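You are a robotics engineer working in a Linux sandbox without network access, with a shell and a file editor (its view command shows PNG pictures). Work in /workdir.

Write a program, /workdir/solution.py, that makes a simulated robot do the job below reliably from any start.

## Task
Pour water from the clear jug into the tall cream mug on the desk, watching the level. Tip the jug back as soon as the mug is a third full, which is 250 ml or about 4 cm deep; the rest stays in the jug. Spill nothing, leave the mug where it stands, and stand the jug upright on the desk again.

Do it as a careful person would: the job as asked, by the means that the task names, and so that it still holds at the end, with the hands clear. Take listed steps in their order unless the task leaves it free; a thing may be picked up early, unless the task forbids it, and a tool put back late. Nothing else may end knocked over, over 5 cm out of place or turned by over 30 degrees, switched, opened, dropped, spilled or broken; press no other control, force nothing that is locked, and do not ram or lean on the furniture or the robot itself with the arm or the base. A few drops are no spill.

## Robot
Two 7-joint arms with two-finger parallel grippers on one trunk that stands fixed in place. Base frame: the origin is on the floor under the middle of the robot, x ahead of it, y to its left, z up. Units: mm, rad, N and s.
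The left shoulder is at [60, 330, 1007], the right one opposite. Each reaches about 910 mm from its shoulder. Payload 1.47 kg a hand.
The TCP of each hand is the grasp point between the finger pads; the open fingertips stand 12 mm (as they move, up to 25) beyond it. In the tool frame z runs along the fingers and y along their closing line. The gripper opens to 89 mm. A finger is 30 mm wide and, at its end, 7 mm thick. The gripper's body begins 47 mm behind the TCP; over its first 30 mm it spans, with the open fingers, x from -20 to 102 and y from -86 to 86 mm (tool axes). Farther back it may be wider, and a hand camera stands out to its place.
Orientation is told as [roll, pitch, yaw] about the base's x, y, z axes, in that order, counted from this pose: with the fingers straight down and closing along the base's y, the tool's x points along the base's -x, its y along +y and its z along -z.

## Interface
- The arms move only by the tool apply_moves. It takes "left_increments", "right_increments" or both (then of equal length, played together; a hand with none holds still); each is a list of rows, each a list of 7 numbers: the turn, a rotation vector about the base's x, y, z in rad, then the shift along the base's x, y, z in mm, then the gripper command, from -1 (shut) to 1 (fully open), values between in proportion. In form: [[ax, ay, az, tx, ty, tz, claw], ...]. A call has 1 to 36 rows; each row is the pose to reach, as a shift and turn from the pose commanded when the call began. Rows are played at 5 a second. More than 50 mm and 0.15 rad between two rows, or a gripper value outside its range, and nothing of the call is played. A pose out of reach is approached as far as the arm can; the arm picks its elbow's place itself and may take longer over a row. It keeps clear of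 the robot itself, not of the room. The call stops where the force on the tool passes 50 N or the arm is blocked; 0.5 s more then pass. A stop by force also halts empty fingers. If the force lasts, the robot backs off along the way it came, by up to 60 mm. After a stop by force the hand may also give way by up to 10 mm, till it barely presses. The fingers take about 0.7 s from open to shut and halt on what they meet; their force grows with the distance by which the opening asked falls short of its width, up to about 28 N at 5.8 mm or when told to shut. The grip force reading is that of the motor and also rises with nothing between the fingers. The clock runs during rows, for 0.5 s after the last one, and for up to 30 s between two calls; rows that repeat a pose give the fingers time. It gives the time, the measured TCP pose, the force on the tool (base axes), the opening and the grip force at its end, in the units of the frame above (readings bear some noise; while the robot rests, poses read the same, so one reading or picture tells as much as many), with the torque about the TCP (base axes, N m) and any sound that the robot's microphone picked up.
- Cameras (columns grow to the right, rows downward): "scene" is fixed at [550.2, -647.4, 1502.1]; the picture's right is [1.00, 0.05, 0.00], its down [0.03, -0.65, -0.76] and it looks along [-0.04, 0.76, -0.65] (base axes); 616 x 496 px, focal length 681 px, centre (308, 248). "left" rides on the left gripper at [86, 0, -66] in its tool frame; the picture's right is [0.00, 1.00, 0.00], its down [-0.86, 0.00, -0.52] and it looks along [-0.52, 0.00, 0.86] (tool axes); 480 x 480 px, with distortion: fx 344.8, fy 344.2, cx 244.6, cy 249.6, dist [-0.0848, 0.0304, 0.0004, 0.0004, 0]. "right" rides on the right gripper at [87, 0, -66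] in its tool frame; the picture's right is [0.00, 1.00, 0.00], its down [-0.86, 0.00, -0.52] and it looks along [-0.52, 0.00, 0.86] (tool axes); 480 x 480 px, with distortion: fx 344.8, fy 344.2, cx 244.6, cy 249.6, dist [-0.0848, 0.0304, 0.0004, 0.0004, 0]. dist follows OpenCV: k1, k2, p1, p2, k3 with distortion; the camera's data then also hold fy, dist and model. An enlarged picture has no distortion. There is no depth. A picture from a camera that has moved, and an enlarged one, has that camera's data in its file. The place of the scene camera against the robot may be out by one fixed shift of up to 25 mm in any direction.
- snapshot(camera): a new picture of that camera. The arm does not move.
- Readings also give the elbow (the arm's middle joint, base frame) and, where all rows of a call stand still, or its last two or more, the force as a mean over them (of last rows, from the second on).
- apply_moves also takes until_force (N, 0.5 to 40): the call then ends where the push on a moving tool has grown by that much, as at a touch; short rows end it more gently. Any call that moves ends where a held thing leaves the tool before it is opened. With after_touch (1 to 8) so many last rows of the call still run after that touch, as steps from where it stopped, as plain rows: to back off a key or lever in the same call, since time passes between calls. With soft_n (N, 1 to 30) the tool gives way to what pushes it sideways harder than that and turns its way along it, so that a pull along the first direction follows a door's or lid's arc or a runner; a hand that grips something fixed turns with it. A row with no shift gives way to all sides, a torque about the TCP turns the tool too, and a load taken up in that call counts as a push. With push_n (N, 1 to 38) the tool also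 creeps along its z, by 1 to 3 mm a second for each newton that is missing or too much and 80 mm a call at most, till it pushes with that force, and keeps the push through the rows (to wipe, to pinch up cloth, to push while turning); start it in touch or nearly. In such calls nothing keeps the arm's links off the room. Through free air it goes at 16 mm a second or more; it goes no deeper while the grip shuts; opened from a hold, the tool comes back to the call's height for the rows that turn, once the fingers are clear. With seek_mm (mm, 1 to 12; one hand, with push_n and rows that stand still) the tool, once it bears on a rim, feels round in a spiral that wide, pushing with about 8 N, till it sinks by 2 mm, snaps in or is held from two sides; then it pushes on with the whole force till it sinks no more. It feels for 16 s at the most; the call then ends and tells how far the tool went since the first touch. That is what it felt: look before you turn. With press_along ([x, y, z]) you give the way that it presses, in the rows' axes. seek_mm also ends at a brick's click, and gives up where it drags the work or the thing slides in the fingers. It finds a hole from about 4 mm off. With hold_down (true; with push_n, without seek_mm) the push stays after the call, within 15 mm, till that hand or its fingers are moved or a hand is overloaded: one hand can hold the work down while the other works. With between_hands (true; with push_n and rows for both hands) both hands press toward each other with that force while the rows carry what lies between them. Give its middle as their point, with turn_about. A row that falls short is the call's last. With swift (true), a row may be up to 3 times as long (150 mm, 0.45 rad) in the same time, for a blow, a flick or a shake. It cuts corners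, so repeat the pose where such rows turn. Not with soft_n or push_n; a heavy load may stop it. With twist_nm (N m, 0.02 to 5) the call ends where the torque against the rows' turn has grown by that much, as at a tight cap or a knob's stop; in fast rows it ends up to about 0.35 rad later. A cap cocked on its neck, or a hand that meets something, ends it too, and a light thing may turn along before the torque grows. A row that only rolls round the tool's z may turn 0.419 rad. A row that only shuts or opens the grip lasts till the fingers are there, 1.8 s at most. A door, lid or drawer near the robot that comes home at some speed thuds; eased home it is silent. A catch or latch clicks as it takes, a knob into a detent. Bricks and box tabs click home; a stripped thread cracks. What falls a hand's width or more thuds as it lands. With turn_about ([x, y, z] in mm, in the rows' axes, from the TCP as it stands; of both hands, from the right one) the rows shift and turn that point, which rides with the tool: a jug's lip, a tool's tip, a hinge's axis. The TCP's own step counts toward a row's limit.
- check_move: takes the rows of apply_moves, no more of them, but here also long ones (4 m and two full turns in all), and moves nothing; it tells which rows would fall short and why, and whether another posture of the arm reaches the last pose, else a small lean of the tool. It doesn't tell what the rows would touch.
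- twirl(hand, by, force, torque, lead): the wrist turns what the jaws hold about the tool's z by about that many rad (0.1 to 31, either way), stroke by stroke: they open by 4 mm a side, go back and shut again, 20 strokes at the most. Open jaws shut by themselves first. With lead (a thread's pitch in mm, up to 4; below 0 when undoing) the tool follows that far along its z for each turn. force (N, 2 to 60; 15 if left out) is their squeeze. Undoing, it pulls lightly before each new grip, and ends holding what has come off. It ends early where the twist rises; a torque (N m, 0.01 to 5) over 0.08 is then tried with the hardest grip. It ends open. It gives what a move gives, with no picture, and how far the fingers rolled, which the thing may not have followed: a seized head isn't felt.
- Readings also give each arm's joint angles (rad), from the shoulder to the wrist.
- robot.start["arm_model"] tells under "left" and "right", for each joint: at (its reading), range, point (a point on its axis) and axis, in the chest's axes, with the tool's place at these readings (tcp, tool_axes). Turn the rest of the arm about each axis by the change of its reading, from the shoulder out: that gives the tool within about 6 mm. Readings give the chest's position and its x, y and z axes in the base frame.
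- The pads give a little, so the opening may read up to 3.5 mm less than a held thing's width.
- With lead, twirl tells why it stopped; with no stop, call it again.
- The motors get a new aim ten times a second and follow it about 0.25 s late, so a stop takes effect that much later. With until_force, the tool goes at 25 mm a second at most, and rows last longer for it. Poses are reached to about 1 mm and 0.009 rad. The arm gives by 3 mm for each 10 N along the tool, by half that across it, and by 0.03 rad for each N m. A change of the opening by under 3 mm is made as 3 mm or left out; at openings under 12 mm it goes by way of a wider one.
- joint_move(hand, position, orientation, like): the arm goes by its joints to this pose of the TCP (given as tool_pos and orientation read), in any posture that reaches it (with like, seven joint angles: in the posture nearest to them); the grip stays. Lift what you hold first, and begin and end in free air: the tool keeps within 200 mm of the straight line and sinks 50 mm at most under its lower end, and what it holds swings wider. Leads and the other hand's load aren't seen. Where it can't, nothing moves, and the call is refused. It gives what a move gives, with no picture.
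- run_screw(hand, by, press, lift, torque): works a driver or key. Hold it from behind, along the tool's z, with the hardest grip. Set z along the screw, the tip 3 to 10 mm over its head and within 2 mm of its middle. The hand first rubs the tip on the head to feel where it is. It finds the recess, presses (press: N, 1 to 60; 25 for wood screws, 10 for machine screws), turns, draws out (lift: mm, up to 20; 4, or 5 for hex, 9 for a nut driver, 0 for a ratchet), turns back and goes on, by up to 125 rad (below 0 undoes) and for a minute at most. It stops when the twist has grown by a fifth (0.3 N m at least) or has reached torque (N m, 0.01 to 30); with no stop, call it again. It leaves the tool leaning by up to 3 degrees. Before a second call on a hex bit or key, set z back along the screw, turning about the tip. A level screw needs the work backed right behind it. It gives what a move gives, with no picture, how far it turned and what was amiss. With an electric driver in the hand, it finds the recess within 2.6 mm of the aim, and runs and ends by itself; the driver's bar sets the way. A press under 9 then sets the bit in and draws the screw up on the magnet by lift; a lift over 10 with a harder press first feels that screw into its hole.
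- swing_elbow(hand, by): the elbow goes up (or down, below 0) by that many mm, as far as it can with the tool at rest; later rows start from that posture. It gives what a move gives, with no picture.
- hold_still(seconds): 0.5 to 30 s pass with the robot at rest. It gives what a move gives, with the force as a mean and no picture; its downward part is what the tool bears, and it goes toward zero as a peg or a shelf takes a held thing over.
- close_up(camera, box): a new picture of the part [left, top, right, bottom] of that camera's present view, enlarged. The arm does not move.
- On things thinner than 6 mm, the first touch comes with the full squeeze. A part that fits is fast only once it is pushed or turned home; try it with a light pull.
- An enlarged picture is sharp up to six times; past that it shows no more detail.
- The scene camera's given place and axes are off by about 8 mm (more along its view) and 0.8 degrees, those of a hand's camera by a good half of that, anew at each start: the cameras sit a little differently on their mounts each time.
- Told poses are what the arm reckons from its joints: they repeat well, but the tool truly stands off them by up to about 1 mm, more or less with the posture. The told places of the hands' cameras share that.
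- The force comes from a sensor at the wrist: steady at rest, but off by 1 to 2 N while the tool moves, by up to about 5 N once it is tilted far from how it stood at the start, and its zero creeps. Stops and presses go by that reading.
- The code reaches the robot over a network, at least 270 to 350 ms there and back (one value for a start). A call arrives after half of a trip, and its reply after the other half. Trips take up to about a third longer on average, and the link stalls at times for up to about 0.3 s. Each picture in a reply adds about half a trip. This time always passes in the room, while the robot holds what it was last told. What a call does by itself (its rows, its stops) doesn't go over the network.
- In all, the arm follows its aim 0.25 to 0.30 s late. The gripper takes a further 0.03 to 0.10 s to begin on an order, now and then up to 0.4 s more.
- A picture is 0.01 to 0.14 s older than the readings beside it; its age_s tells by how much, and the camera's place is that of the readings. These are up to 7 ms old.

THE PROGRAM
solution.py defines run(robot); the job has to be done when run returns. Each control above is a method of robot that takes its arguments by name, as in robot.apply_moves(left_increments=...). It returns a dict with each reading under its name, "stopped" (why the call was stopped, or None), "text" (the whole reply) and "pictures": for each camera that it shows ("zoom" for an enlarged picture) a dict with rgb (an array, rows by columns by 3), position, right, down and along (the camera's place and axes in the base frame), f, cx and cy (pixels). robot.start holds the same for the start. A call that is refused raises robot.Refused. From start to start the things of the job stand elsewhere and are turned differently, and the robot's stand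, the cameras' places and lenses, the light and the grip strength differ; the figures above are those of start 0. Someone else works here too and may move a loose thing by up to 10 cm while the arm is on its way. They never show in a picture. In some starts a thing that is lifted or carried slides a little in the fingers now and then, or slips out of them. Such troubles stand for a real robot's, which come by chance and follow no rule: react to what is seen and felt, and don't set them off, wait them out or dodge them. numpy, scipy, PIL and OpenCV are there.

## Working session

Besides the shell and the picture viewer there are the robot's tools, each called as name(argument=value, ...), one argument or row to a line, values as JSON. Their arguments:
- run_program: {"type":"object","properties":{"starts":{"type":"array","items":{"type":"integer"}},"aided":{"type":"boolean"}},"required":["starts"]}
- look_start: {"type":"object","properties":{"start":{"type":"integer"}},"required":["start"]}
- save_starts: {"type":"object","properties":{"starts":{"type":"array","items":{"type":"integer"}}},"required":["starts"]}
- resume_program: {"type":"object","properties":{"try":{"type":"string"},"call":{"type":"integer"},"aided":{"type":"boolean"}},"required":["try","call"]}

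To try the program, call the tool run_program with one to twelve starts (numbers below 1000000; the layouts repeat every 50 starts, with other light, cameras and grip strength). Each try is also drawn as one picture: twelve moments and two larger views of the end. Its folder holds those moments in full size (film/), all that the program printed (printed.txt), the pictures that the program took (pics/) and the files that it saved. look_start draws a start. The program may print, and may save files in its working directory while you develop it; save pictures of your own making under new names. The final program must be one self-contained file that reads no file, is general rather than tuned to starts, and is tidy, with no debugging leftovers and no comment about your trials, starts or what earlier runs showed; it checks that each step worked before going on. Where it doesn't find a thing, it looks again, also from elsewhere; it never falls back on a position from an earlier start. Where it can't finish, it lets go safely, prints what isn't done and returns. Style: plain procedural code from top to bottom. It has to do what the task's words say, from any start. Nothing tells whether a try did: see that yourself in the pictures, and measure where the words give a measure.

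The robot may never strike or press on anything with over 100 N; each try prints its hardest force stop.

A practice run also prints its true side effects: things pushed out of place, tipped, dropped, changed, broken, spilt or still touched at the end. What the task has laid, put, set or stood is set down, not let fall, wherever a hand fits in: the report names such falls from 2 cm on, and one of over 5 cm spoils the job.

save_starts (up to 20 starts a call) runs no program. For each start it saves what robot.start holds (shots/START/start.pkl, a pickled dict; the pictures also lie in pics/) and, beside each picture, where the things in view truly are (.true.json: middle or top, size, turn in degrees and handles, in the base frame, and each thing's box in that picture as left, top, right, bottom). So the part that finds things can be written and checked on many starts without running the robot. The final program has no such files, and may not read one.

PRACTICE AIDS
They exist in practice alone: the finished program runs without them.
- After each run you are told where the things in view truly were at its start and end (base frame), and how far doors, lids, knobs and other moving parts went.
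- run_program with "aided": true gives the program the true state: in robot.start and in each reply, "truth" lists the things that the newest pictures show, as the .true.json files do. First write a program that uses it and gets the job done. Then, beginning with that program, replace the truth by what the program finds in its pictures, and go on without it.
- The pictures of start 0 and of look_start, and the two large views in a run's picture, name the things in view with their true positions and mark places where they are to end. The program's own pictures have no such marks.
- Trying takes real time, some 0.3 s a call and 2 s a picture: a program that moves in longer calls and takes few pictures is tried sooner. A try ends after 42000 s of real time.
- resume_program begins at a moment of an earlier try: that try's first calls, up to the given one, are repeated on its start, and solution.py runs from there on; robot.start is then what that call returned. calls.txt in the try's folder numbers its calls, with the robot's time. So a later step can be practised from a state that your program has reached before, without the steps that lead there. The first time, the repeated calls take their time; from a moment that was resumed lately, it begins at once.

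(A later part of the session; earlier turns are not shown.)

View /workdir/pics/scenes0.png

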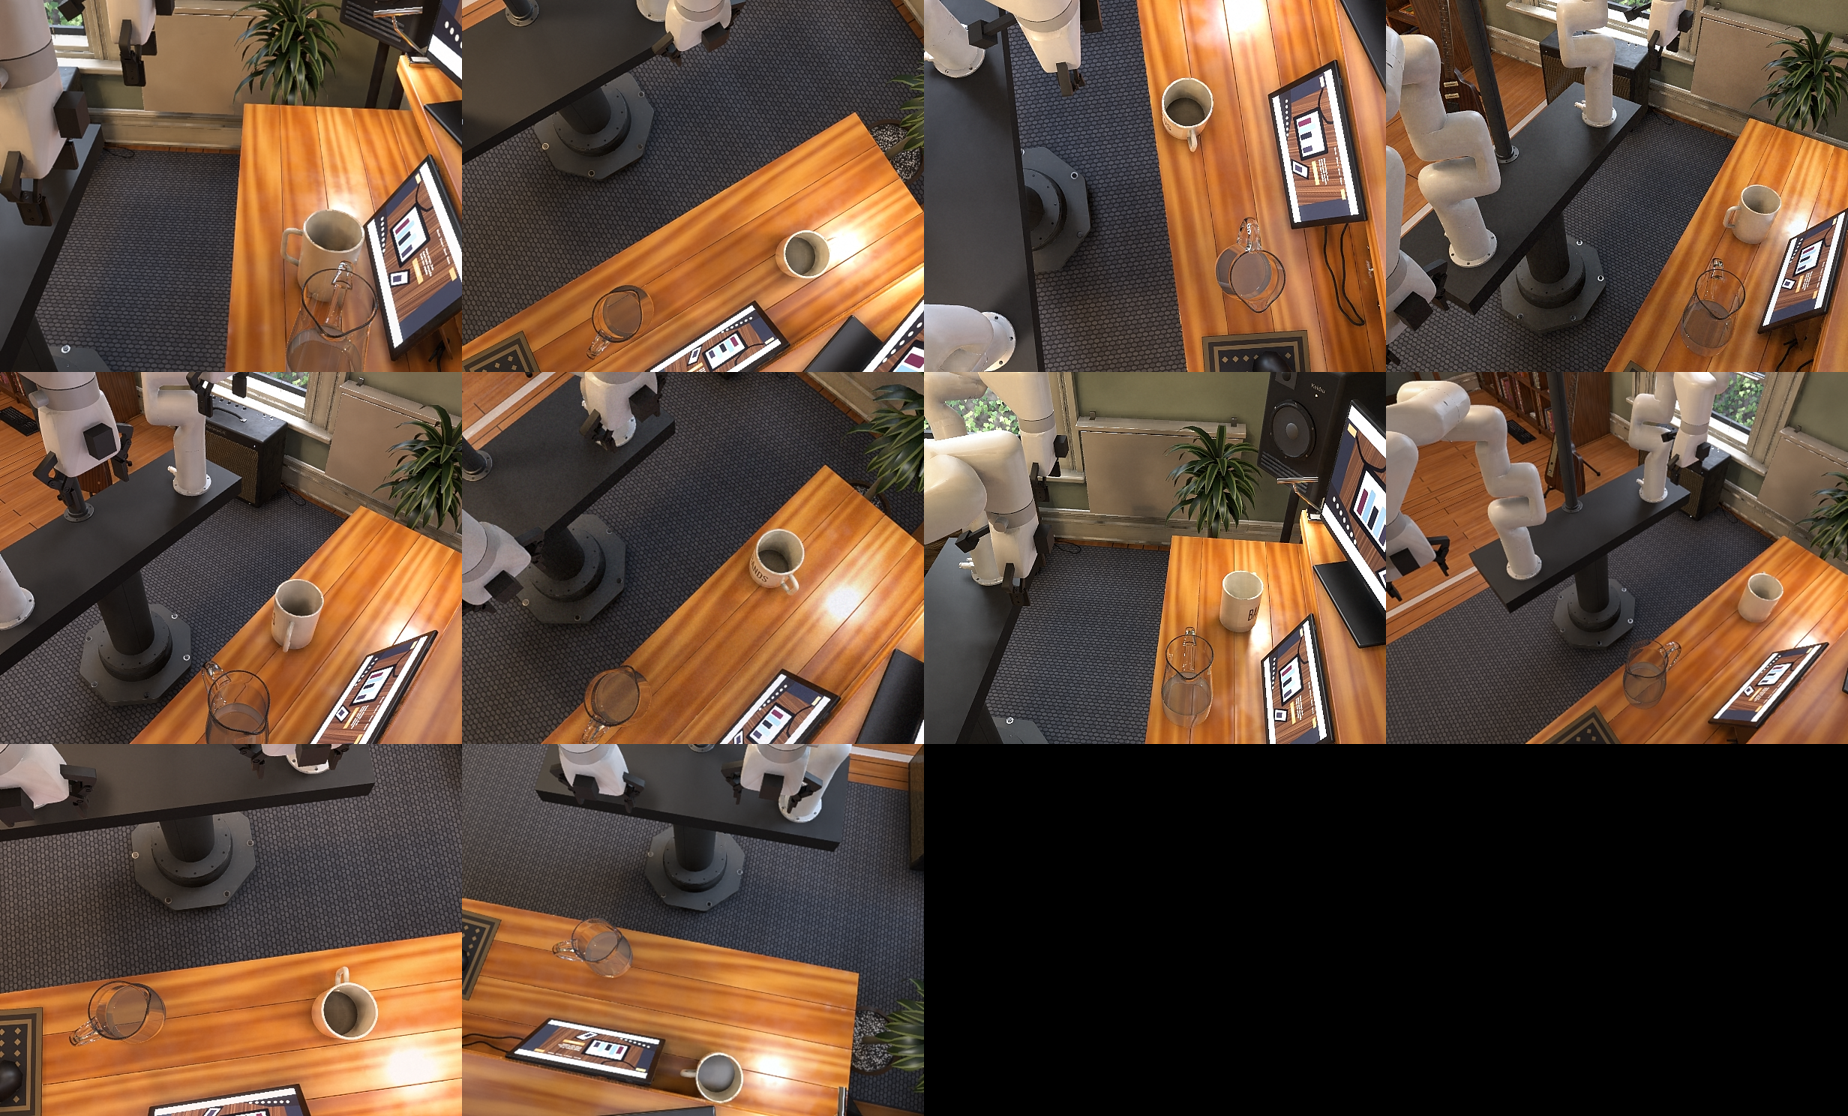

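View /workdir/pics/scenes1.png

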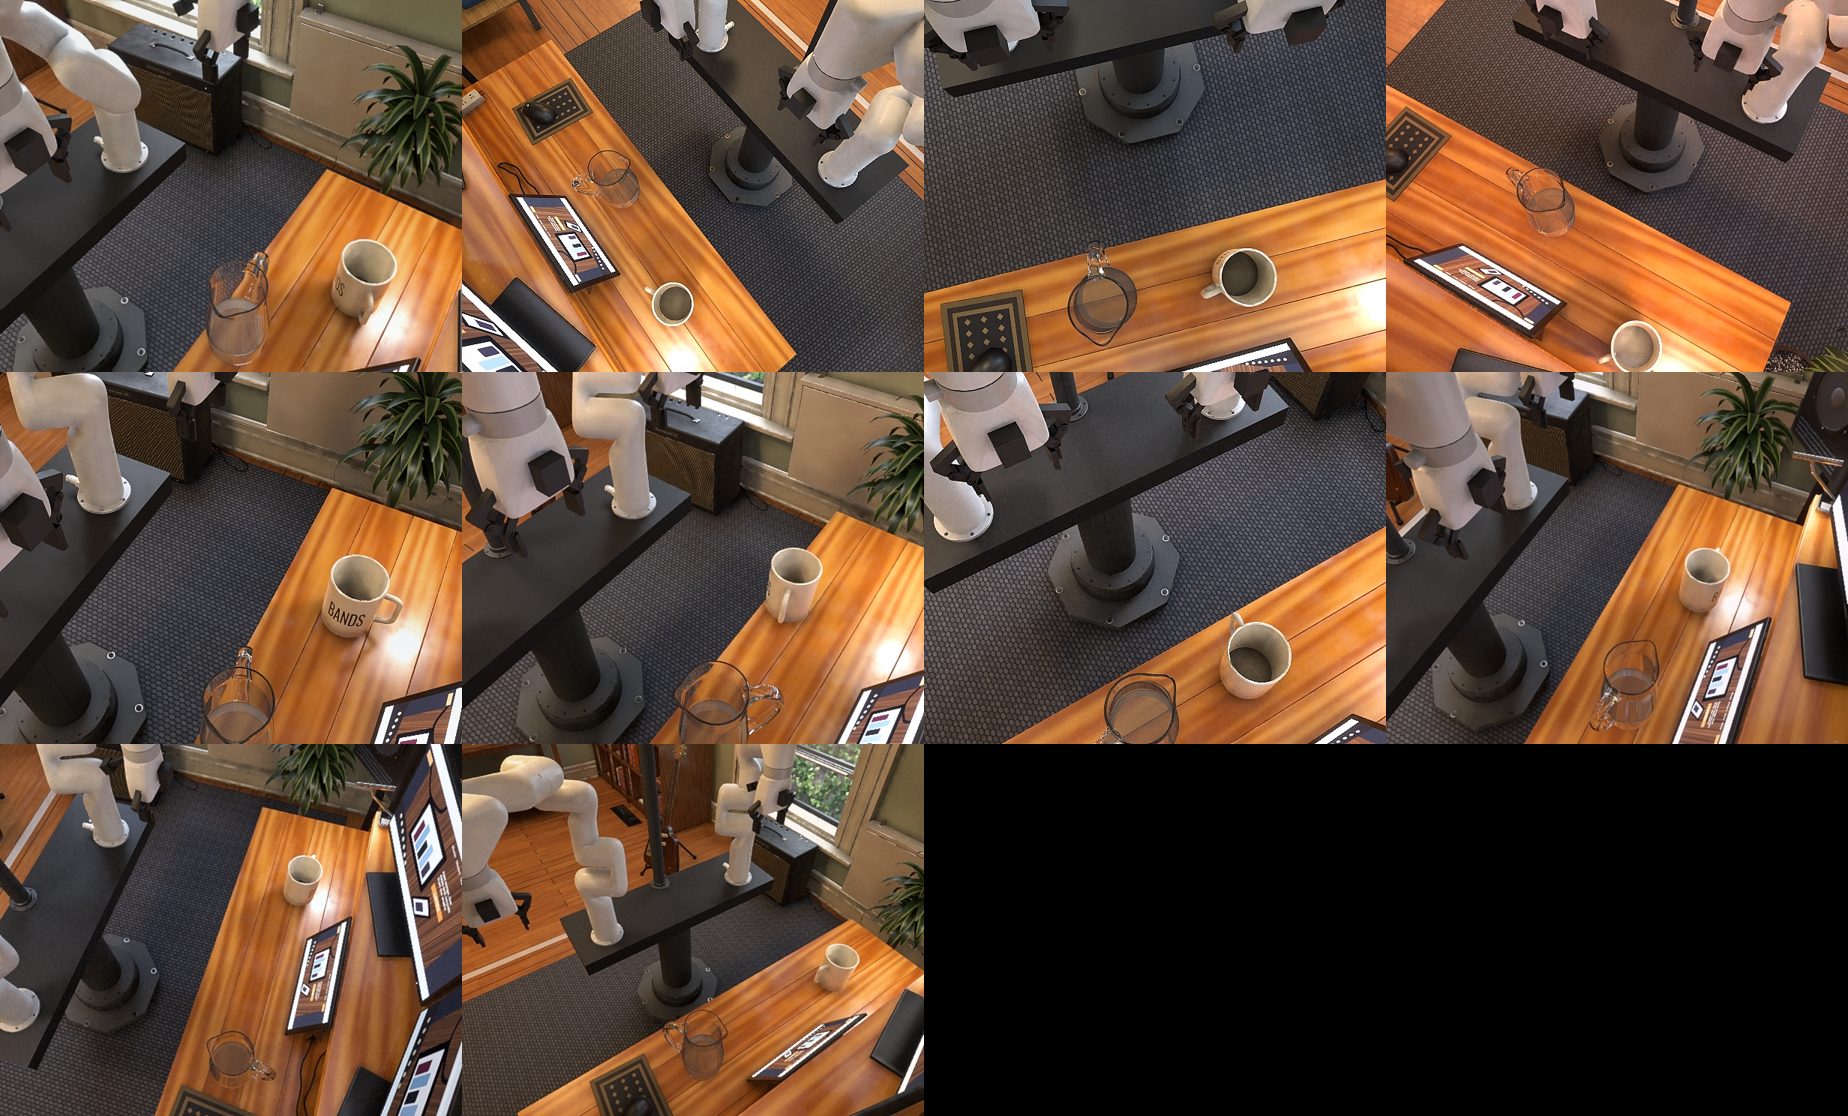

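View /workdir/pics/scenes2.png

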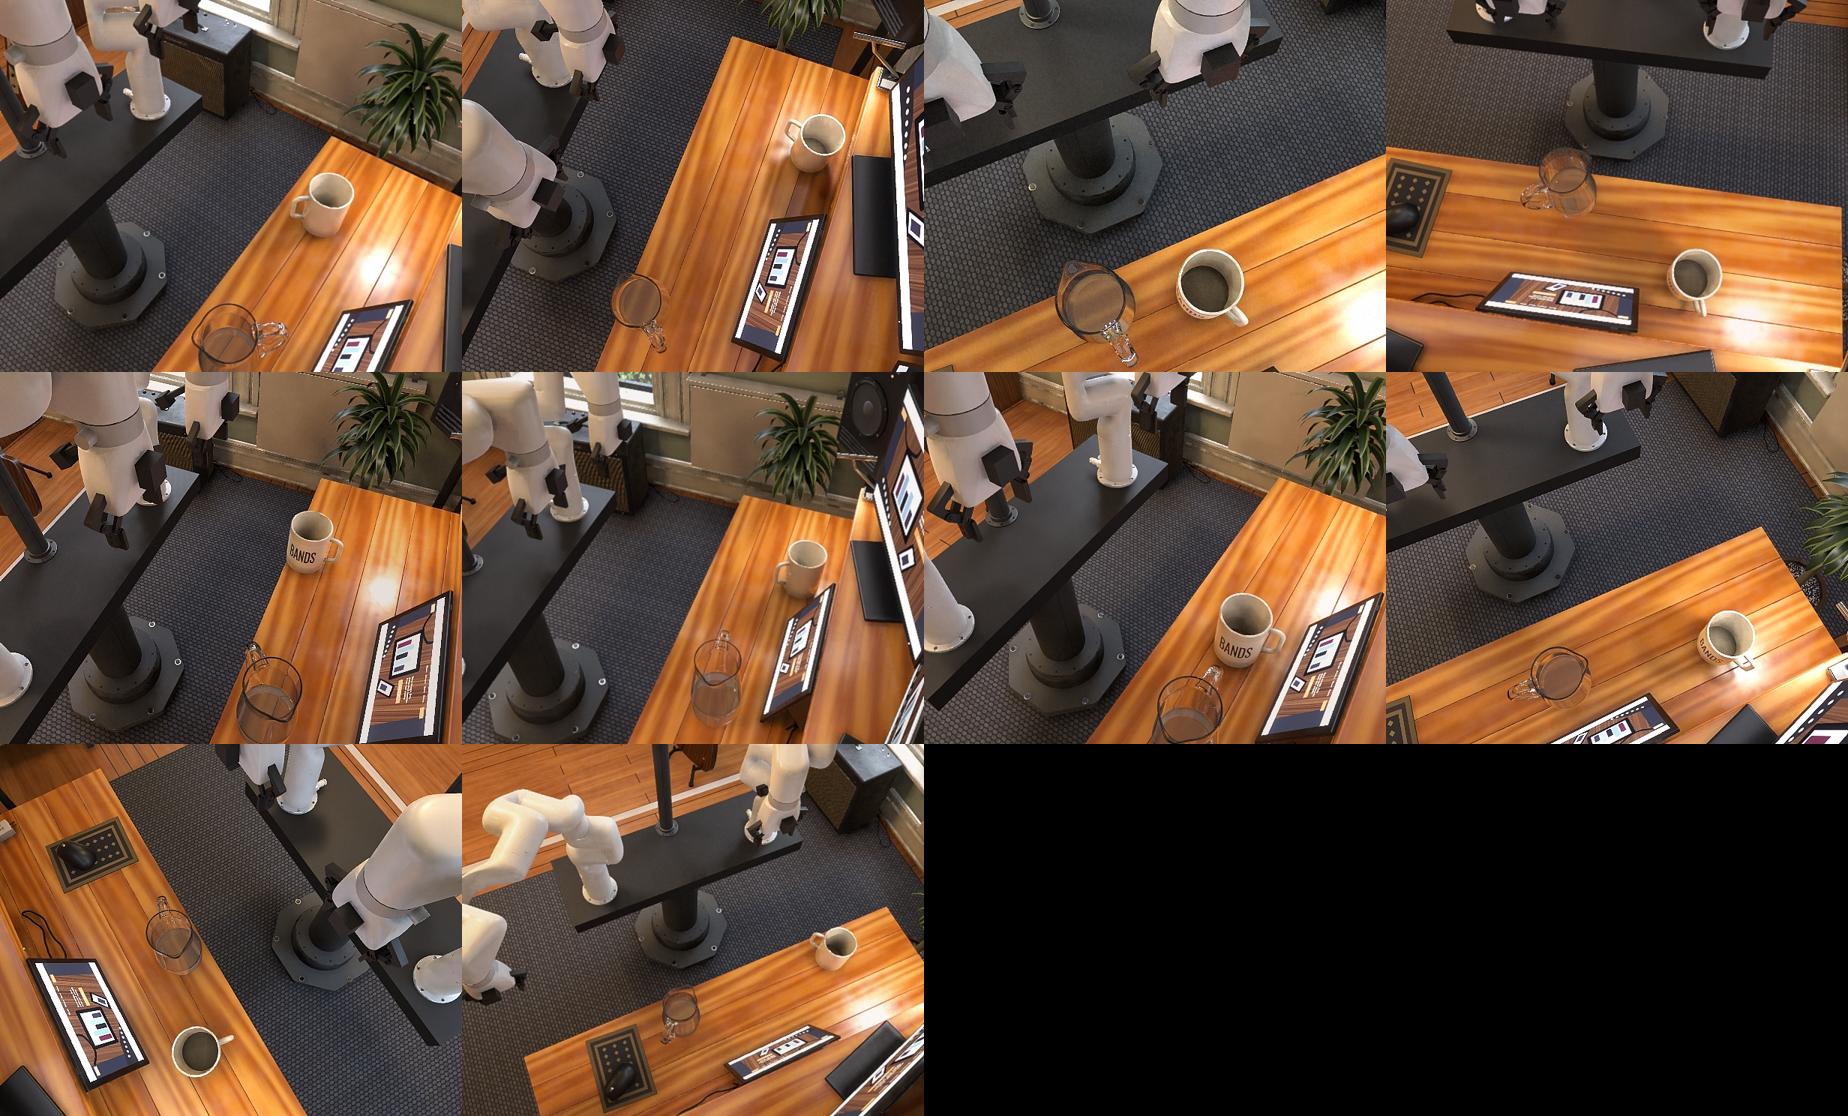

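```bash
mkdir -p /workdir/dev && cd /workdir && cat > dev/base.py <<'E'
import pickle, time
import numpy as np, cv2
from scipy.spatial.transform import Rotation as Rot

R0 = np.diag([-1.0, 1.0, -1.0])
CAM_AT = np.array([86.0, 0, -66])
CAM_AXES = np.array([[0, 1, 0], [-0.856, 0, -0.517], [-0.517, 0, 0.856]]).T
LOG = []

def unit(v):
    v = np.asarray(v, float); return v / np.linalg.norm(v)

def pose_of(r, hand):
    return np.array(r[hand + "_tool_pos"], float), Rot.from_euler("xyz", r[hand + "_orientation"]).as_matrix() @ R0

def rpy(R):
    return Rot.from_matrix(R @ R0).as_euler("xyz").tolist()

def keep(r, tag=""):
    LOG.append((tag, r)); return r

def dump():
    pickle.dump(LOG, open("log.pkl", "wb"))

def init(robot):
    S = {"robot": robot, "last": robot.start, "grip": {"left": 1.0, "right": 1.0}}
    S["cmd"] = {h: pose_of(robot.start, h) for h in ("left", "right")}
    keep(robot.start, "start")
    return S

def go(S, hand, p, R, grip=None, step=40, turn=0.12, hold=0, **kw):
    p = np.asarray(p, float)
    if grip is not None: S["grip"][hand] = grip
    while True:
        p0, Ra = S["cmd"][hand]
        w = Rot.from_matrix(R @ Ra.T).as_rotvec(); d = p - p0
        n = max(1, int(np.ceil(max(np.linalg.norm(d) / step, np.linalg.norm(w) / turn))))
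        m = min(n, 36 - hold)
        rows = [list(w * k / n) + list(d * k / n) + [S["grip"][hand]] for k in range(1, m + 1)]
        rows += [rows[-1]] * hold
        r = S["last"] = S["robot"].apply_moves(**{hand + "_increments": [[float(x) for x in a] for a in rows]}, **kw)
        S["cmd"][hand] = (p0 + d * m / n, Rot.from_rotvec(w * m / n).as_matrix() @ Ra)
        if r["stopped"]:
            print("stopped", r["stopped"]); S["cmd"][hand] = pose_of(r, hand); return r
        if m == n: return r

def jgo(S, hand, p, R, like=None):
    kw = {} if like is None else {"like": [float(x) for x in like]}
    r = S["last"] = S["robot"].joint_move(hand=hand, position=[float(x) for x in p], orientation=rpy(R), **kw)
    S["cmd"][hand] = pose_of(r, hand)
    return r

def view_pose(eye, target, down):
    a = unit(np.asarray(target, float) - eye)
    d = unit(np.asarray(down, float) - a * np.dot(down, a))
    R = np.array([np.cross(d, a), d, a]).T @ CAM_AXES.T
    u, _, vt = np.linalg.svd(R); R = u @ vt
    return np.asarray(eye, float) - R @ CAM_AT, R

def truth(r, name):
    return next(t for t in r["truth"] if t["name"] == name)
E
cat > dev/e1.py <<'E'
def run(robot):
    S = init(robot)
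    print(robot.start.keys())
    jug = truth(robot.start, "water jug"); c = np.array(jug["centre"]); print(jug)
    for i, (eye, tgt) in enumerate([(c + [-280, 0, 250], c), (c + [-330, 0, 105], c + [0,0,-10]), (c + [-330, 0, 30], c+[0,0,-40]), (c + [-60, 0, 380], c)]):
        eye = np.array(eye, float)
        p, R = view_pose(eye, tgt, [1, 0, 0.5])
        print(p, rpy(R))
        r = go(S, "right", p, R)
        print(r["text"]); print(list(r.get("pictures", {})))
        keep(r, "v%d" % i)
        z = robot.close_up(camera="right", box=[100, 100, 380, 380]); keep(z, "z%d" % i)
        if i == 0: print(z["text"], {k: v for k, v in z["pictures"]["zoom"].items() if k != "rgb"}, z["pictures"]["zoom"]["rgb"].shape)
    dump()
E
cat dev/base.py dev/e1.py > solution.py
```

```text
(no output)
```

run_program(
  starts=[0],
  aided=true,
)

```text
start 0: the program ran to its end; ended at 9 s after 8 calls; force stops 0; side effects: none; picture: runs/004_start0/film.png
truly, at the start (base frame, mm): water jug middle [693.0, -190.0, 845.0], turned 74.0 degrees; mug middle [691.0, -10.0, 808.0], turned 167.0 degrees
truly, at the end (base frame, mm): water jug middle [693.0, -190.0, 845.0], turned 74.0 degrees; mug middle [691.0, -10.0, 808.0], turned 167.0 degrees; tablet computer middle [857.0, -23.0, 841.0], turned -89.0 degrees; interface lead middle [908.0, -253.0, 745.0]; audio interface gain knob middle [961.0, -240.0, 782.0], turned to 0.0 degrees (shut 0.0, open 270.0); audio interface phantom switch middle [956.0, -285.0, 780.0], turned to -0.0 degrees (shut 0.0, open 50.0); mouse mat middle [684.0, -475.0, 741.0], turned -4.0 degrees; computer mouse middle [724.0, -490.0, 765.0], turned -150.0 degrees
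truly, parts that move: audio interface gain knob turns from 0 (shut) to 270 (open) degrees: 0 at the start, 0 to 0 on the way, 0 at the end; audio interface phantom switch turns from 0 (shut) to 50 (open) degrees: -0 at the start, -0 to -0 on the way, -0 at the end
_moment: [0.0, -0.03, 0.0]
left_grip_width: 88.8
left_finger_force: 0.0
left_joint angles: [0.71, -0.18, -0.028, 1.751, -0.007, 1.571, -2.459]
left_elbow: [59.9, 331.9, 1305.1]
right_tool_pos: [470.6, -189.8, 954.1]
right_orientation: [0.005, -0.695, -0.002]
right_ft_force: [-0.1, -0.5, -0.1]
right_moment: [0.01, -0.01, 0.07]
right_grip_width: 88.8
right_finger_force: 0.0
right_joint angles: [0.869, -0.454, -0.532, 2.67, -1.216, 0.44, -1.808]
right_elbow: [23.9, -414.1, 1290.2]
right joints allow a turn about the tool's z of: [6.283, -1.222]
chest position: [-0.1, -0.1, 1007.0]
chest axes: [[1.0, 0.0, 0.0001], [0.0, 1.0, 0.0001], [-0.0001, -0.0001, 1.0]]
[]
[ 469.95439509 -190.          892.68494761] [0.0, -0.8184384400832725, 0.0]
time: 5.5
left_tool_pos: [385.2, 68.2, 1135.0]
left_orientation: [0.002, -0.002, 0.0]
left_ft_force: [-0.2, 0.1, 0.1]
left_moment: [0.0, -0.02, 0.0]
left_grip_width: 88.8
left_finger_force: 0.0
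left_joint angles: [0.71, -0.18, -0.028, 1.752, -0.007, 1.569, -2.459]
left_elbow: [59.9, 331.9, 1305.1]
right_tool_pos: [470.2, -189.9, 892.8]
right_orientation: [-0.002, -0.818, 0.005]
right_ft_force: [-0.3, -0.6, 0.3]
right_moment: [0.02, 0.02, 0.1]
right_grip_width: 88.8
right_finger_force: 0.0
right_joint angles: [0.789, -0.243, -0.485, 2.665, -1.951, 0.328, -1.04]
right_elbow: [59.9, -365.1, 1303.2]
right joints allow a turn about the tool's z of: [4.363, -2.094]
chest position: [-0.0, -0.0, 1007.0]
chest axes: [[1.0, 0.0, 0.0], [0.0, 1.0, 0.0], [0.0, 0.0, 1.0]]
[]
[ 687.7556956  -190.         1131.43818194] [0.0, 0.3867330669233442, 0.0]
time: 8.7
left_tool_pos: [385.2, 68.3, 1135.1]
left_orientation: [0.0, -0.002, 0.0]
left_ft_force: [-0.3, 0.2, -0.1]
left_moment: [-0.03, -0.05, 0.0]
left_grip_width: 88.8
left_finger_force: 0.3
left_joint angles: [0.71, -0.182, -0.028, 1.752, -0.007, 1.569, -2.459]
left_elbow: [59.9, 331.9, 1305.1]
right_tool_pos: [642.8, -188.6, 1082.3]
right_orientation: [-0.002, 0.14, 0.004]
right_ft_force: [0.1, -0.1, 0.3]
right_moment: [0.03, 0.01, -0.01]
right_grip_width: 88.8
right_finger_force: 0.1
right_joint angles: [0.349, 0.855, -0.499, 0.447, 0.408, 2.019, -3.007]
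right_elbow: [304.9, -268.2, 1164.0]
right hand out of reach, approached as far as the arm can: row 9 (row 9: the arm is stretched; short by 8.0 mm and 0.035 rad)
right joints allow a turn about the tool's z of: [6.109, 0.0]
chest position: [-0.0, -0.0, 1007.0]
chest axes: [[1.0, -0.0001, 0.0], [0.0001, 1.0, -0.0001], [0.0, 0.0001, 1.0]]
[]
```

```bash
cd /workdir; ls -R runs/004_start0; cat runs/004_start0/calls.txt; grep -n -A3 "zoom\|enlarg" runs/004_start0/printed.txt | head -20; head -3 runs/004_start0/printed.txt; python3 -c "
from PIL import Image
import glob
f=sorted(glob.glob('runs/004_start0/pics/*zoom*.png'))
ims=[Image.open(x) for x in f]
print([i.size for i in ims])
w,h=ims[0].size
W=Image.new('RGB',(2*w,2*h))
for i,m in enumerate(ims): W.paste(m,((i%2)*w,(i//2)*h))
W.save('pics/m.png')
"
```

```text
runs/004_start0:
calls.txt
film
film.png
log.pkl
pics
printed.txt
solution.py

runs/004_start0/film:
00_0s.png
01_0s.png
02_0s.png
03_5s.png
04_5s.png
05_5s.png
06_5s.png
07_5s.png
08_5s.png
09_9s.png
10_9s.png
11_9s.png

runs/004_start0/pics:
000_left.json
000_left.png
000_right.json
000_right.png
000_scene.json
000_scene.png
002_zoom.json
002_zoom.png
004_zoom.json
004_zoom.png
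007_zoom.json
007_zoom.png
009_zoom.json
009_zoom.png
1 1.7 s apply_moves
2 2.0 s close_up
3 3.8 s apply_moves
4 4.1 s close_up
5 5.5 s apply_moves
6 5.7 s close_up
7 8.7 s apply_moves
8 9.0 s close_up
dict_keys(['stopped', 'text', 'time', 'left_tool_pos', 'left_orientation', 'left_ft_force', 'left_moment', 'left_grip_width', 'left_finger_force', 'left_joint angles', 'left_elbow', 'right_tool_pos', 'right_orientation', 'right_ft_force', 'right_moment', 'right_grip_width', 'right_finger_force', 'right_joint angles', 'right_elbow', 'chest position', 'chest axes', 'truth', 'pictures', 'arm_model'])
{'name': 'water jug', 'centre': [693.0, -190.0, 845.0], 'size': [175.0, 119.0, 210.0], 'yaw': 74.0, 'tilt': 0, 'foot_top_z': [740.0, 950.0], 'handles': [[715.0, -112.0, 874.0]]}
[ 514.61073111 -190.         1057.22091421] [0.0, -0.29860665643690654, 0.0]
[(480, 480), (480, 480), (480, 480), (480, 480)]
```

View /workdir/pics/m.png

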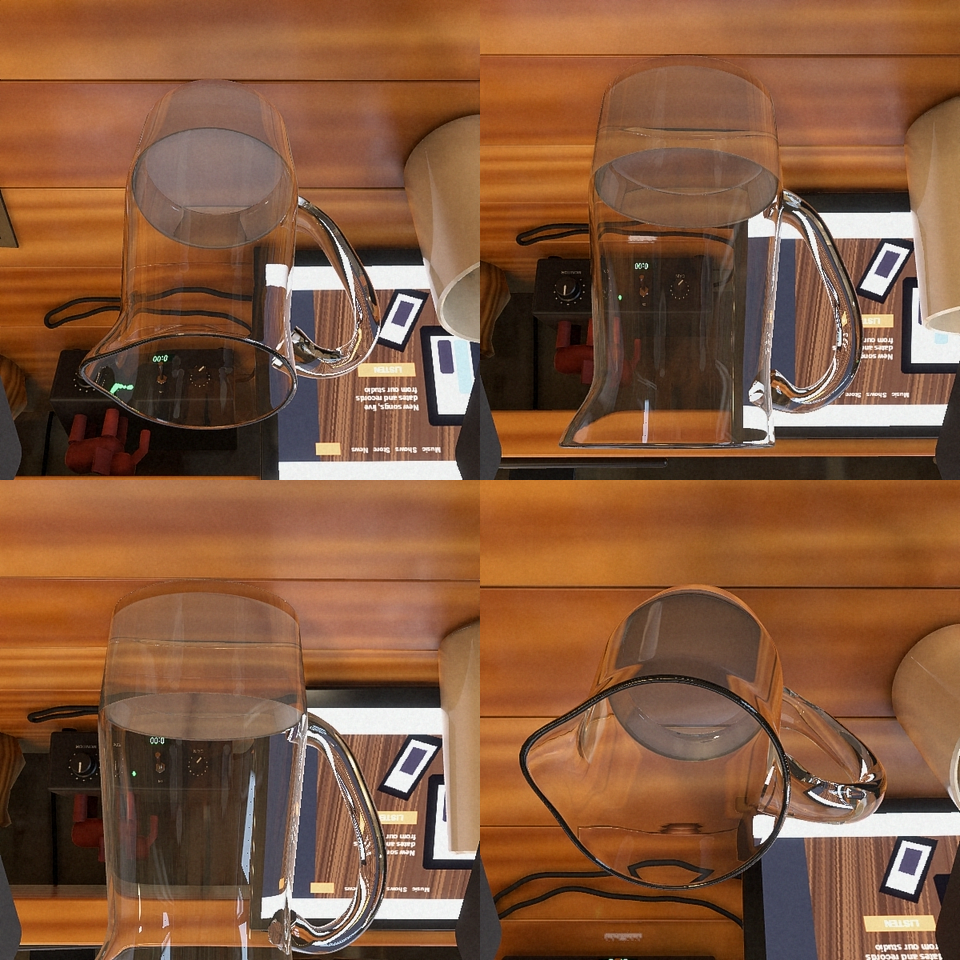

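```bash
cd /workdir; cat > dev/util.py <<'E'
import pickle, json, numpy as np, cv2
from PIL import Image
def project(cam, P):
    P=np.asarray(P,float); d=P-cam['position']
    z=d@cam['along']; x=d@cam['right']/z; y=d@cam['down']/z
    if 'dist' in cam and cam['dist'] is not None:
        k1,k2,p1,p2,k3=cam['dist']; r2=x*x+y*y; g=1+k1*r2+k2*r2*r2+k3*r2**3
        x,y=x*g+2*p1*x*y+p2*(r2+2*x*x), y*g+p1*(r2+2*y*y)+2*p2*x*y
    return np.stack([cam['cx']+cam['f']*x, cam['cy']+cam.get('fy',cam['f'])*y],-1)
def rectify(cam,o,u,v,ur,vr,s=4,grid=10):
    a=np.arange(ur[0],ur[1],1/s); b=np.arange(vr[1],vr[0],-1/s)
    P=np.asarray(o,float)+a[None,:,None]*np.asarray(u,float)+b[:,None,None]*np.asarray(v,float)
    q=project(cam,P).astype(np.float32)
    im=cv2.remap(cam['rgb'],q[...,0],q[...,1],cv2.INTER_CUBIC)
    if grid:
        for x in range(int(np.ceil(ur[0]/grid))*grid,int(ur[1]),grid):
            for y in range(int(np.ceil(vr[0]/grid))*grid,int(vr[1]),grid):
                cv2.circle(im,(int((x-ur[0])*s),int((vr[1]-y)*s)),2 if x%50==0 or y%50==0 else 1,(0,255,255) if x%50==0 or y%50==0 else (0,255,0),-1)
            if x%50==0: cv2.putText(im,str(x),(int((x-ur[0])*s),12),0,0.45,(255,255,0),1)
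        for y in range(int(np.ceil(vr[0]/50))*50,int(vr[1]),50): cv2.putText(im,str(y),(0,int((vr[1]-y)*s)),0,0.45,(255,255,0),1)
    return im
def save(im,n='pics/m.png'): Image.fromarray(im).save(n)
def sheet(ims,cols,size=None,n='pics/m.png'):
    if size: ims=[cv2.resize(i,size,interpolation=cv2.INTER_AREA) for i in ims]
    h=max(i.shape[0] for i in ims); w=max(i.shape[1] for i in ims); rows=(len(ims)+cols-1)//cols
    W=np.zeros((rows*h,cols*w,3),np.uint8)
    for k,i in enumerate(ims): W[(k//cols)*h:(k//cols)*h+i.shape[0],(k%cols)*w:(k%cols)*w+i.shape[1]]=i
    save(W,n)
def load(run): return pickle.load(open(f'{run}/log.pkl','rb'))
E
cat > dev/t1.py <<'E'
import sys; sys.path.insert(0,'dev')
from util import *
L=dict(load('runs/004_start0'))
print(L['z0']['text'][-600:]); print({k:v for k,v in L['z0']['pictures']['zoom'].items() if k!='rgb'}); print(L['z0'].keys())
a=np.radians(74); u=[np.cos(a),np.sin(a),0]; v=[-np.sin(a),np.cos(a),0]
A=rectify(L['z1']['pictures']['zoom'],[693,-190,740],u,[0,0,1],(-100,100),(-10,220))
B=rectify(L['z3']['pictures']['zoom'],[693,-190,950],u,v,(-100,100),(-80,80))
sheet([A,B],2)
E
python3 dev/t1.py
```

```text
1.67 times; it has an f, cx and cy of its own
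{'position': array([ 411.4, -190.9, 1094.1]), 'right': array([-9.0e-04,  1.0e+00,  1.2e-03]), 'down': array([ 6.652e-01, -3.000e-04,  7.466e-01]), 'along': array([ 0.7466,  0.0015, -0.6652]), 'f': 574.2, 'cx': 248.1, 'cy': 256.9, 'age_s': 0.085}
dict_keys(['stopped', 'text', '1.67 times; it has an f, cx and cy of its own', 'truth', 'pictures'])
```

View /workdir/pics/m.png

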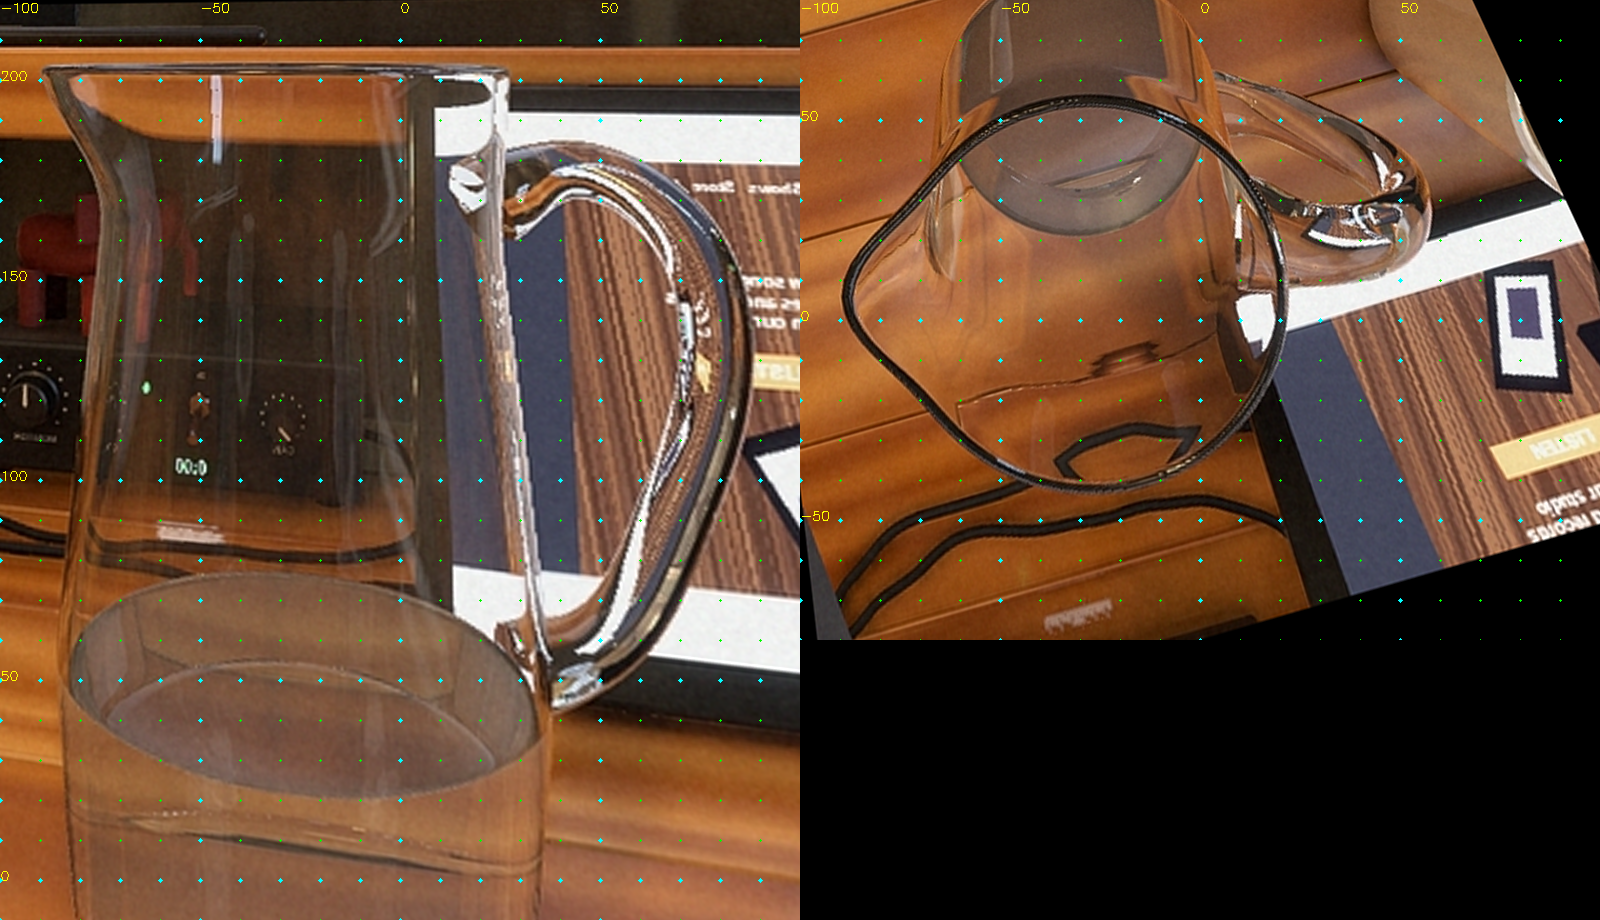

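```bash
cd /workdir; cat > dev/t2.py <<'E'
import pickle, numpy as np
from scipy.spatial.transform import Rotation as Rot
np.set_printoptions(precision=3,suppress=True,linewidth=200)
for s in (0,1,5):
  d=pickle.load(open(f'shots/{s}/start.pkl','rb'))
  for h in ('left','right'):
    m=d['arm_model'][h]
    R=np.eye(3); t=np.zeros(3)
    print(s,h)
    for i in range(7):
        p=np.array(m['point'][i]); a=np.array(m['axis'][i])
        if s==0: print('  ',R@p+t,R@a)
        Q=Rot.from_rotvec(a/np.linalg.norm(a)*(0-m['at'][i])).as_matrix()
        t=R@(p-Q@p)+t; R=R@Q
    print('  tcp',R@m['tcp']+t,(R@np.array(m['tool_axes']).T).T.ravel())
E
python3 dev/t2.py
cat > dev/e2.py <<'E'
def show(r, h, tag=""):
    t = [(x["name"], x["centre"], x["yaw"], x["tilt"]) for x in r.get("truth", []) if "jug" in x["name"]]
    print(tag, r["time"], r[h + "_tool_pos"], r[h + "_orientation"], "F", r[h + "_ft_force"], "M", r[h + "_moment"], "w", r[h + "_grip_width"], r[h + "_finger_force"], "q", r[h + "_joint angles"], t)

def run(robot):
    S = init(robot); h = "right"
    jug = truth(robot.start, "water jug"); a = np.radians(jug["yaw"]); u = np.array([np.cos(a), np.sin(a), 0]); Z = np.array([0, 0, 1.0])
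    o = np.array(jug["centre"]) - 26 * u; o[2] = 740
    R = np.array([Z, np.cross(-u, Z), -u]).T
    g = o + 100 * u + 134 * Z
    r = jgo(S, h, g + 70 * u + 30 * Z, R); show(r, h)
    r = go(S, h, g + 60 * u, R); show(r, h)
    keep(robot.snapshot(camera="right"), "pre")
    r = go(S, h, g, R, step=15); show(r, h)
    r = go(S, h, g, R, grip=-1, hold=5); show(r, h, "shut")
    keep(robot.snapshot(camera="right"), "shut")
    for z in (3, 6, 10, 15, 20, 30, 50):
        r = go(S, h, g + z * Z, R, step=4, hold=3); show(r, h, "lift%d" % z)
    keep(robot.snapshot(camera="right"), "lift")
    for k in range(3):
        r = robot.hold_still(seconds=2); show(r, h, "still")
    r = keep(robot.snapshot(camera="scene"), "lift2"); print(r["truth"])
    dump()
E
cat dev/base.py dev/e2.py > solution.py
```

```text
0 left
   [ 60. 330.   0.] [ 0.  0. -1.]
   [ 60. 330.   0.] [-0.  1.  0.]
   [ 59.915 330.006 292.964] [ 0. -0. -1.]
   [112.46  329.964 293.046] [-0.  1. -0.]
   [ 34.995 330.031 635.592] [ 0. -0. -1.]
   [ 34.995 330.031 635.592] [-0.  1. -0.]
   [-41.053 330.009 732.613] [ 0.  0. -1.]
  tcp [-41.128 329.921 882.413] [-1. -0. -0.  0. -1. -0. -0. -0.  1.]
0 right
   [  60. -330.    0.] [0. 0. 1.]
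   [  60. -330.    0.] [0. 1. 0.]
   [  59.969 -329.956  293.054] [-0. -0.  1.]
   [ 112.471 -330.039  292.992] [-0.  1.  0.]
   [  34.964 -330.015  635.553] [-0. -0.  1.]
   [  34.964 -330.015  635.553] [-0.  1.  0.]
   [ -40.958 -330.043  732.47 ] [-0. -0.  1.]
  tcp [ -41.002 -330.114  882.27 ] [-1. -0. -0.  0. -1. -0. -0. -0.  1.]
1 left
  tcp [-40.95  329.966 882.196] [-1.  0.  0. -0. -1. -0.  0. -0.  1.]
1 right
  tcp [ -41.048 -330.046  882.315] [-1. -0. -0.  0. -1. -0. -0. -0.  1.]
5 left
  tcp [-41.143 330.094 882.309] [-1. -0. -0.  0. -1.  0. -0.  0.  1.]
5 right
  tcp [ -41.058 -330.02   882.265] [-1.  0. -0. -0. -1.  0. -0.  0.  1.]
```

run_program(
  starts=[4],
  aided=true,
)

```text
start 4: the program ran to its end; ended at 37 s after 18 calls; force stops 0; side effects: none; picture: runs/005_start4/film.png
truly, at the start (base frame, mm): water jug middle [673.0, -204.0, 845.0], turned 163.0 degrees; mug middle [639.0, 57.0, 808.0], turned -70.0 degrees
truly, at the end (base frame, mm): water jug middle [654.0, -199.0, 866.0], turned 163.0 degrees; mug middle [639.0, 57.0, 808.0], turned -70.0 degrees; tablet computer middle [857.0, -23.0, 841.0], turned -89.0 degrees; mouse mat middle [684.0, -475.0, 741.0], turned -4.0 degrees; computer mouse middle [724.0, -490.0, 765.0], turned -150.0 degrees; tablet power button middle [892.0, 87.0, 941.0], slid to -0.0 (shut 0.0, open 1.0); toy elephant middle [1004.0, -334.0, 847.0], turned -70.0 degrees
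truly, parts that move: tablet power button slides from 0 (shut) to 1 (open) mm: -0 at the start, -0 to -0 on the way, -0 at the end
22, 0.569, 0.803, 2.402, -2.417, 1.602, 2.635] [('water jug', [671.0, -203.0, 851.0], 163.0, 5)]
lift20 22.5 [603.0, -182.3, 892.6] [0.094, 1.559, 2.938] F [0.7, 0.5, -9.6] M [0.02, 0.12, -0.15] w 20.4 28.3 q [-0.246, 0.562, 0.829, 2.405, -2.417, 1.597, 2.623] [('water jug', [670.0, -203.0, 853.0], 163.0, 7)]
lift30 24.6 [602.6, -182.4, 902.1] [0.148, 1.558, 2.991] F [1.3, 0.1, -10.4] M [-0.01, 0.16, -0.15] w 20.4 27.9 q [-0.26, 0.529, 0.846, 2.41, -2.4, 1.573, 2.616] [('water jug', [666.0, -202.0, 858.0], 163.0, 11)]
lift50 27.2 [602.8, -182.6, 924.5] [-0.178, 1.566, 2.667] F [2.0, 0.5, -9.9] M [0.06, -0.01, -0.09] w 20.4 27.7 q [-0.291, 0.45, 0.88, 2.421, -2.367, 1.517, 2.609] [('water jug', [654.0, -199.0, 866.0], 163.0, 23)]
still 30.6 [602.7, -182.7, 924.5] [-0.243, 1.566, 2.604] F [1.9, 0.9, -9.9] M [0.04, -0.09, -0.12] w 20.4 27.7 q [-0.291, 0.45, 0.88, 2.421, -2.367, 1.517, 2.609] [('water jug', [654.0, -199.0, 866.0], 163.0, 23)]
still 33.5 [602.7, -182.7, 924.5] [-0.243, 1.566, 2.602] F [1.8, 0.5, -9.6] M [0.06, -0.06, -0.07] w 20.4 27.9 q [-0.291, 0.45, 0.88, 2.421, -2.367, 1.517, 2.609] [('water jug', [654.0, -199.0, 866.0], 163.0, 23)]
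still 36.4 [602.7, -182.7, 924.5] [-0.237, 1.566, 2.608] F [1.9, 0.5, -9.3] M [0.07, -0.02, -0.08] w 20.4 27.8 q [-0.291, 0.45, 0.88, 2.421, -2.367, 1.517, 2.609] [('water jug', [654.0, -199.0, 866.0], 163.0, 23)]
[{'name': 'water jug', 'centre': [654.0, -199.0, 866.0], 'size': [175.0, 119.0, 210.0], 'yaw': 163.0, 'tilt': 23, 'foot_top_z': [735.0, 997.0], 'handles': [[594.0, -180.0, 924.0]]}, {'name': 'mug', 'centre': [639.0, 57.0, 808.0], 'size': [141.0, 101.0, 135.0], 'yaw': -70.0, 'tilt': 0, 'foot_top_z': [740.0, 875.0], 'handles': [[661.0, -3.0, 817.0]]}, {'name': 'tablet computer', 'centre': [857.0, -23.0, 841.0], 'size': [310.0, 111.0, 201.0], 'yaw': -89.0, 'tilt': 0, 'foot_top_z': [740.0, 941.0]}, {'name': 'mouse mat', 'centre': [684.0, -475.0, 741.0], 'size': [230.0, 170.0, 3.0], 'yaw': -4.0, 'tilt': 0, 'foot_top_z': [740.0, 743.0]}, {'name': 'computer mouse', 'centre': [724.0, -490.0, 765.0], 'size': [74.0, 120.0, 44.0], 'yaw': -150.0, 'tilt': 0, 'foot_top_z': [743.0, 787.0]}, {'name': 'tablet power button', 'centre': [892.0, 87.0, 941.0], 'handles': [[893.0, 87.0, 942.0]], 'moves': 'slides', 'axis': [-0.41, -0.01, -0.91], 'now': -0.0, 'shut_open': [0.0, 1.0]}, {'name': 'toy elephant', 'centre': [1004.0, -334.0, 847.0], 'size': [96.0, 62.0, 74.0], 'yaw': -70.0, 'tilt': 0, 'foot_top_z': [810.0, 884.0]}]
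```

```bash
cd /workdir; cut -c1-260 runs/005_start4/printed.txt | head -12
```

```text
solution.py:72: UserWarning: Gimbal lock detected. Setting third angle to zero since it is not possible to uniquely determine all angles.
  r = jgo(S, h, g + 70 * u + 30 * Z, R); show(r, h)
 6.6 [535.1, -161.7, 903.7] [0.641, 1.571, -2.799] F [0.7, 0.5, -1.7] M [-0.07, -0.24, -0.1] w 88.8 0.1 q [-0.216, 0.48, 0.965, 2.552, -2.244, 1.709, 2.672] [('water jug', [673.0, -204.0, 845.0], 163.0, 0)]
 7.7 [544.8, -164.5, 874.6] [2.787, 1.571, -0.653] F [0.9, 0.8, -2.1] M [-0.08, -0.28, -0.15] w 88.8 0.0 q [-0.159, 0.595, 0.867, 2.515, -2.325, 1.773, 2.693] [('water jug', [673.0, -204.0, 845.0], 163.0, 0)]
 10.1 [602.6, -183.2, 874.4] [2.264, 1.571, -1.175] F [0.4, 0.8, -1.6] M [-0.07, -0.22, -0.13] w 88.8 0.1 q [-0.197, 0.621, 0.775, 2.393, -2.447, 1.651, 2.649] [('water jug', [673.0, -204.0, 845.0], 163.0, 0)]
shut 12.8 [602.4, -182.7, 874.6] [-0.075, 1.571, 2.772] F [1.7, 0.0, 1.0] M [0.2, -0.07, -0.08] w 20.4 28.0 q [-0.199, 0.62, 0.777, 2.395, -2.447, 1.646, 2.649] [('water jug', [673.0, -204.0, 845.0], 163.0, 0)]
lift3 15.0 [602.3, -182.9, 874.7] [0.042, 1.569, 2.89] F [1.8, 0.7, -7.9] M [-0.02, -0.18, -0.05] w 20.4 27.7 q [-0.201, 0.616, 0.777, 2.396, -2.449, 1.642, 2.649] [('water jug', [673.0, -204.0, 845.0], 163.0, 0)]
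lift6 16.7 [602.6, -182.4, 878.6] [0.105, 1.56, 2.95] F [1.3, 0.4, -9.8] M [0.0, 0.07, -0.15] w 20.4 28.3 q [-0.208, 0.6, 0.789, 2.396, -2.433, 1.625, 2.642] [('water jug', [672.0, -204.0, 847.0], 163.0, 1)]
lift10 18.6 [602.6, -182.4, 882.9] [0.159, 1.56, 3.004] F [1.4, 0.1, -9.5] M [0.0, 0.09, -0.14] w 20.4 27.7 q [-0.213, 0.586, 0.794, 2.398, -2.426, 1.616, 2.639] [('water jug', [672.0, -204.0, 849.0], 163.0, 3)]
lift15 20.6 [602.7, -182.1, 887.8] [0.108, 1.56, 2.953] F [1.1, 0.2, -9.7] M [0.02, 0.12, -0.12] w 20.4 27.5 q [-0.22, 0.569, 0.803, 2.402, -2.417, 1.602, 2.635] [('water jug', [671.0, -203.0, 851.0], 163.0, 5)]
lift20 22.5 [603.0, -182.3, 892.6] [0.094, 1.559, 2.938] F [0.7, 0.5, -9.6] M [0.02, 0.12, -0.15] w 20.4 28.3 q [-0.246, 0.562, 0.829, 2.405, -2.417, 1.597, 2.623] [('water jug', [670.0, -203.0, 853.0], 163.0, 7)]
lift30 24.6 [602.6, -182.4, 902.1] [0.148, 1.558, 2.991] F [1.3, 0.1, -10.4] M [-0.01, 0.16, -0.15] w 20.4 27.9 q [-0.26, 0.529, 0.846, 2.41, -2.4, 1.573, 2.616] [('water jug', [666.0, -202.0, 858.0], 163.0, 11)]
```

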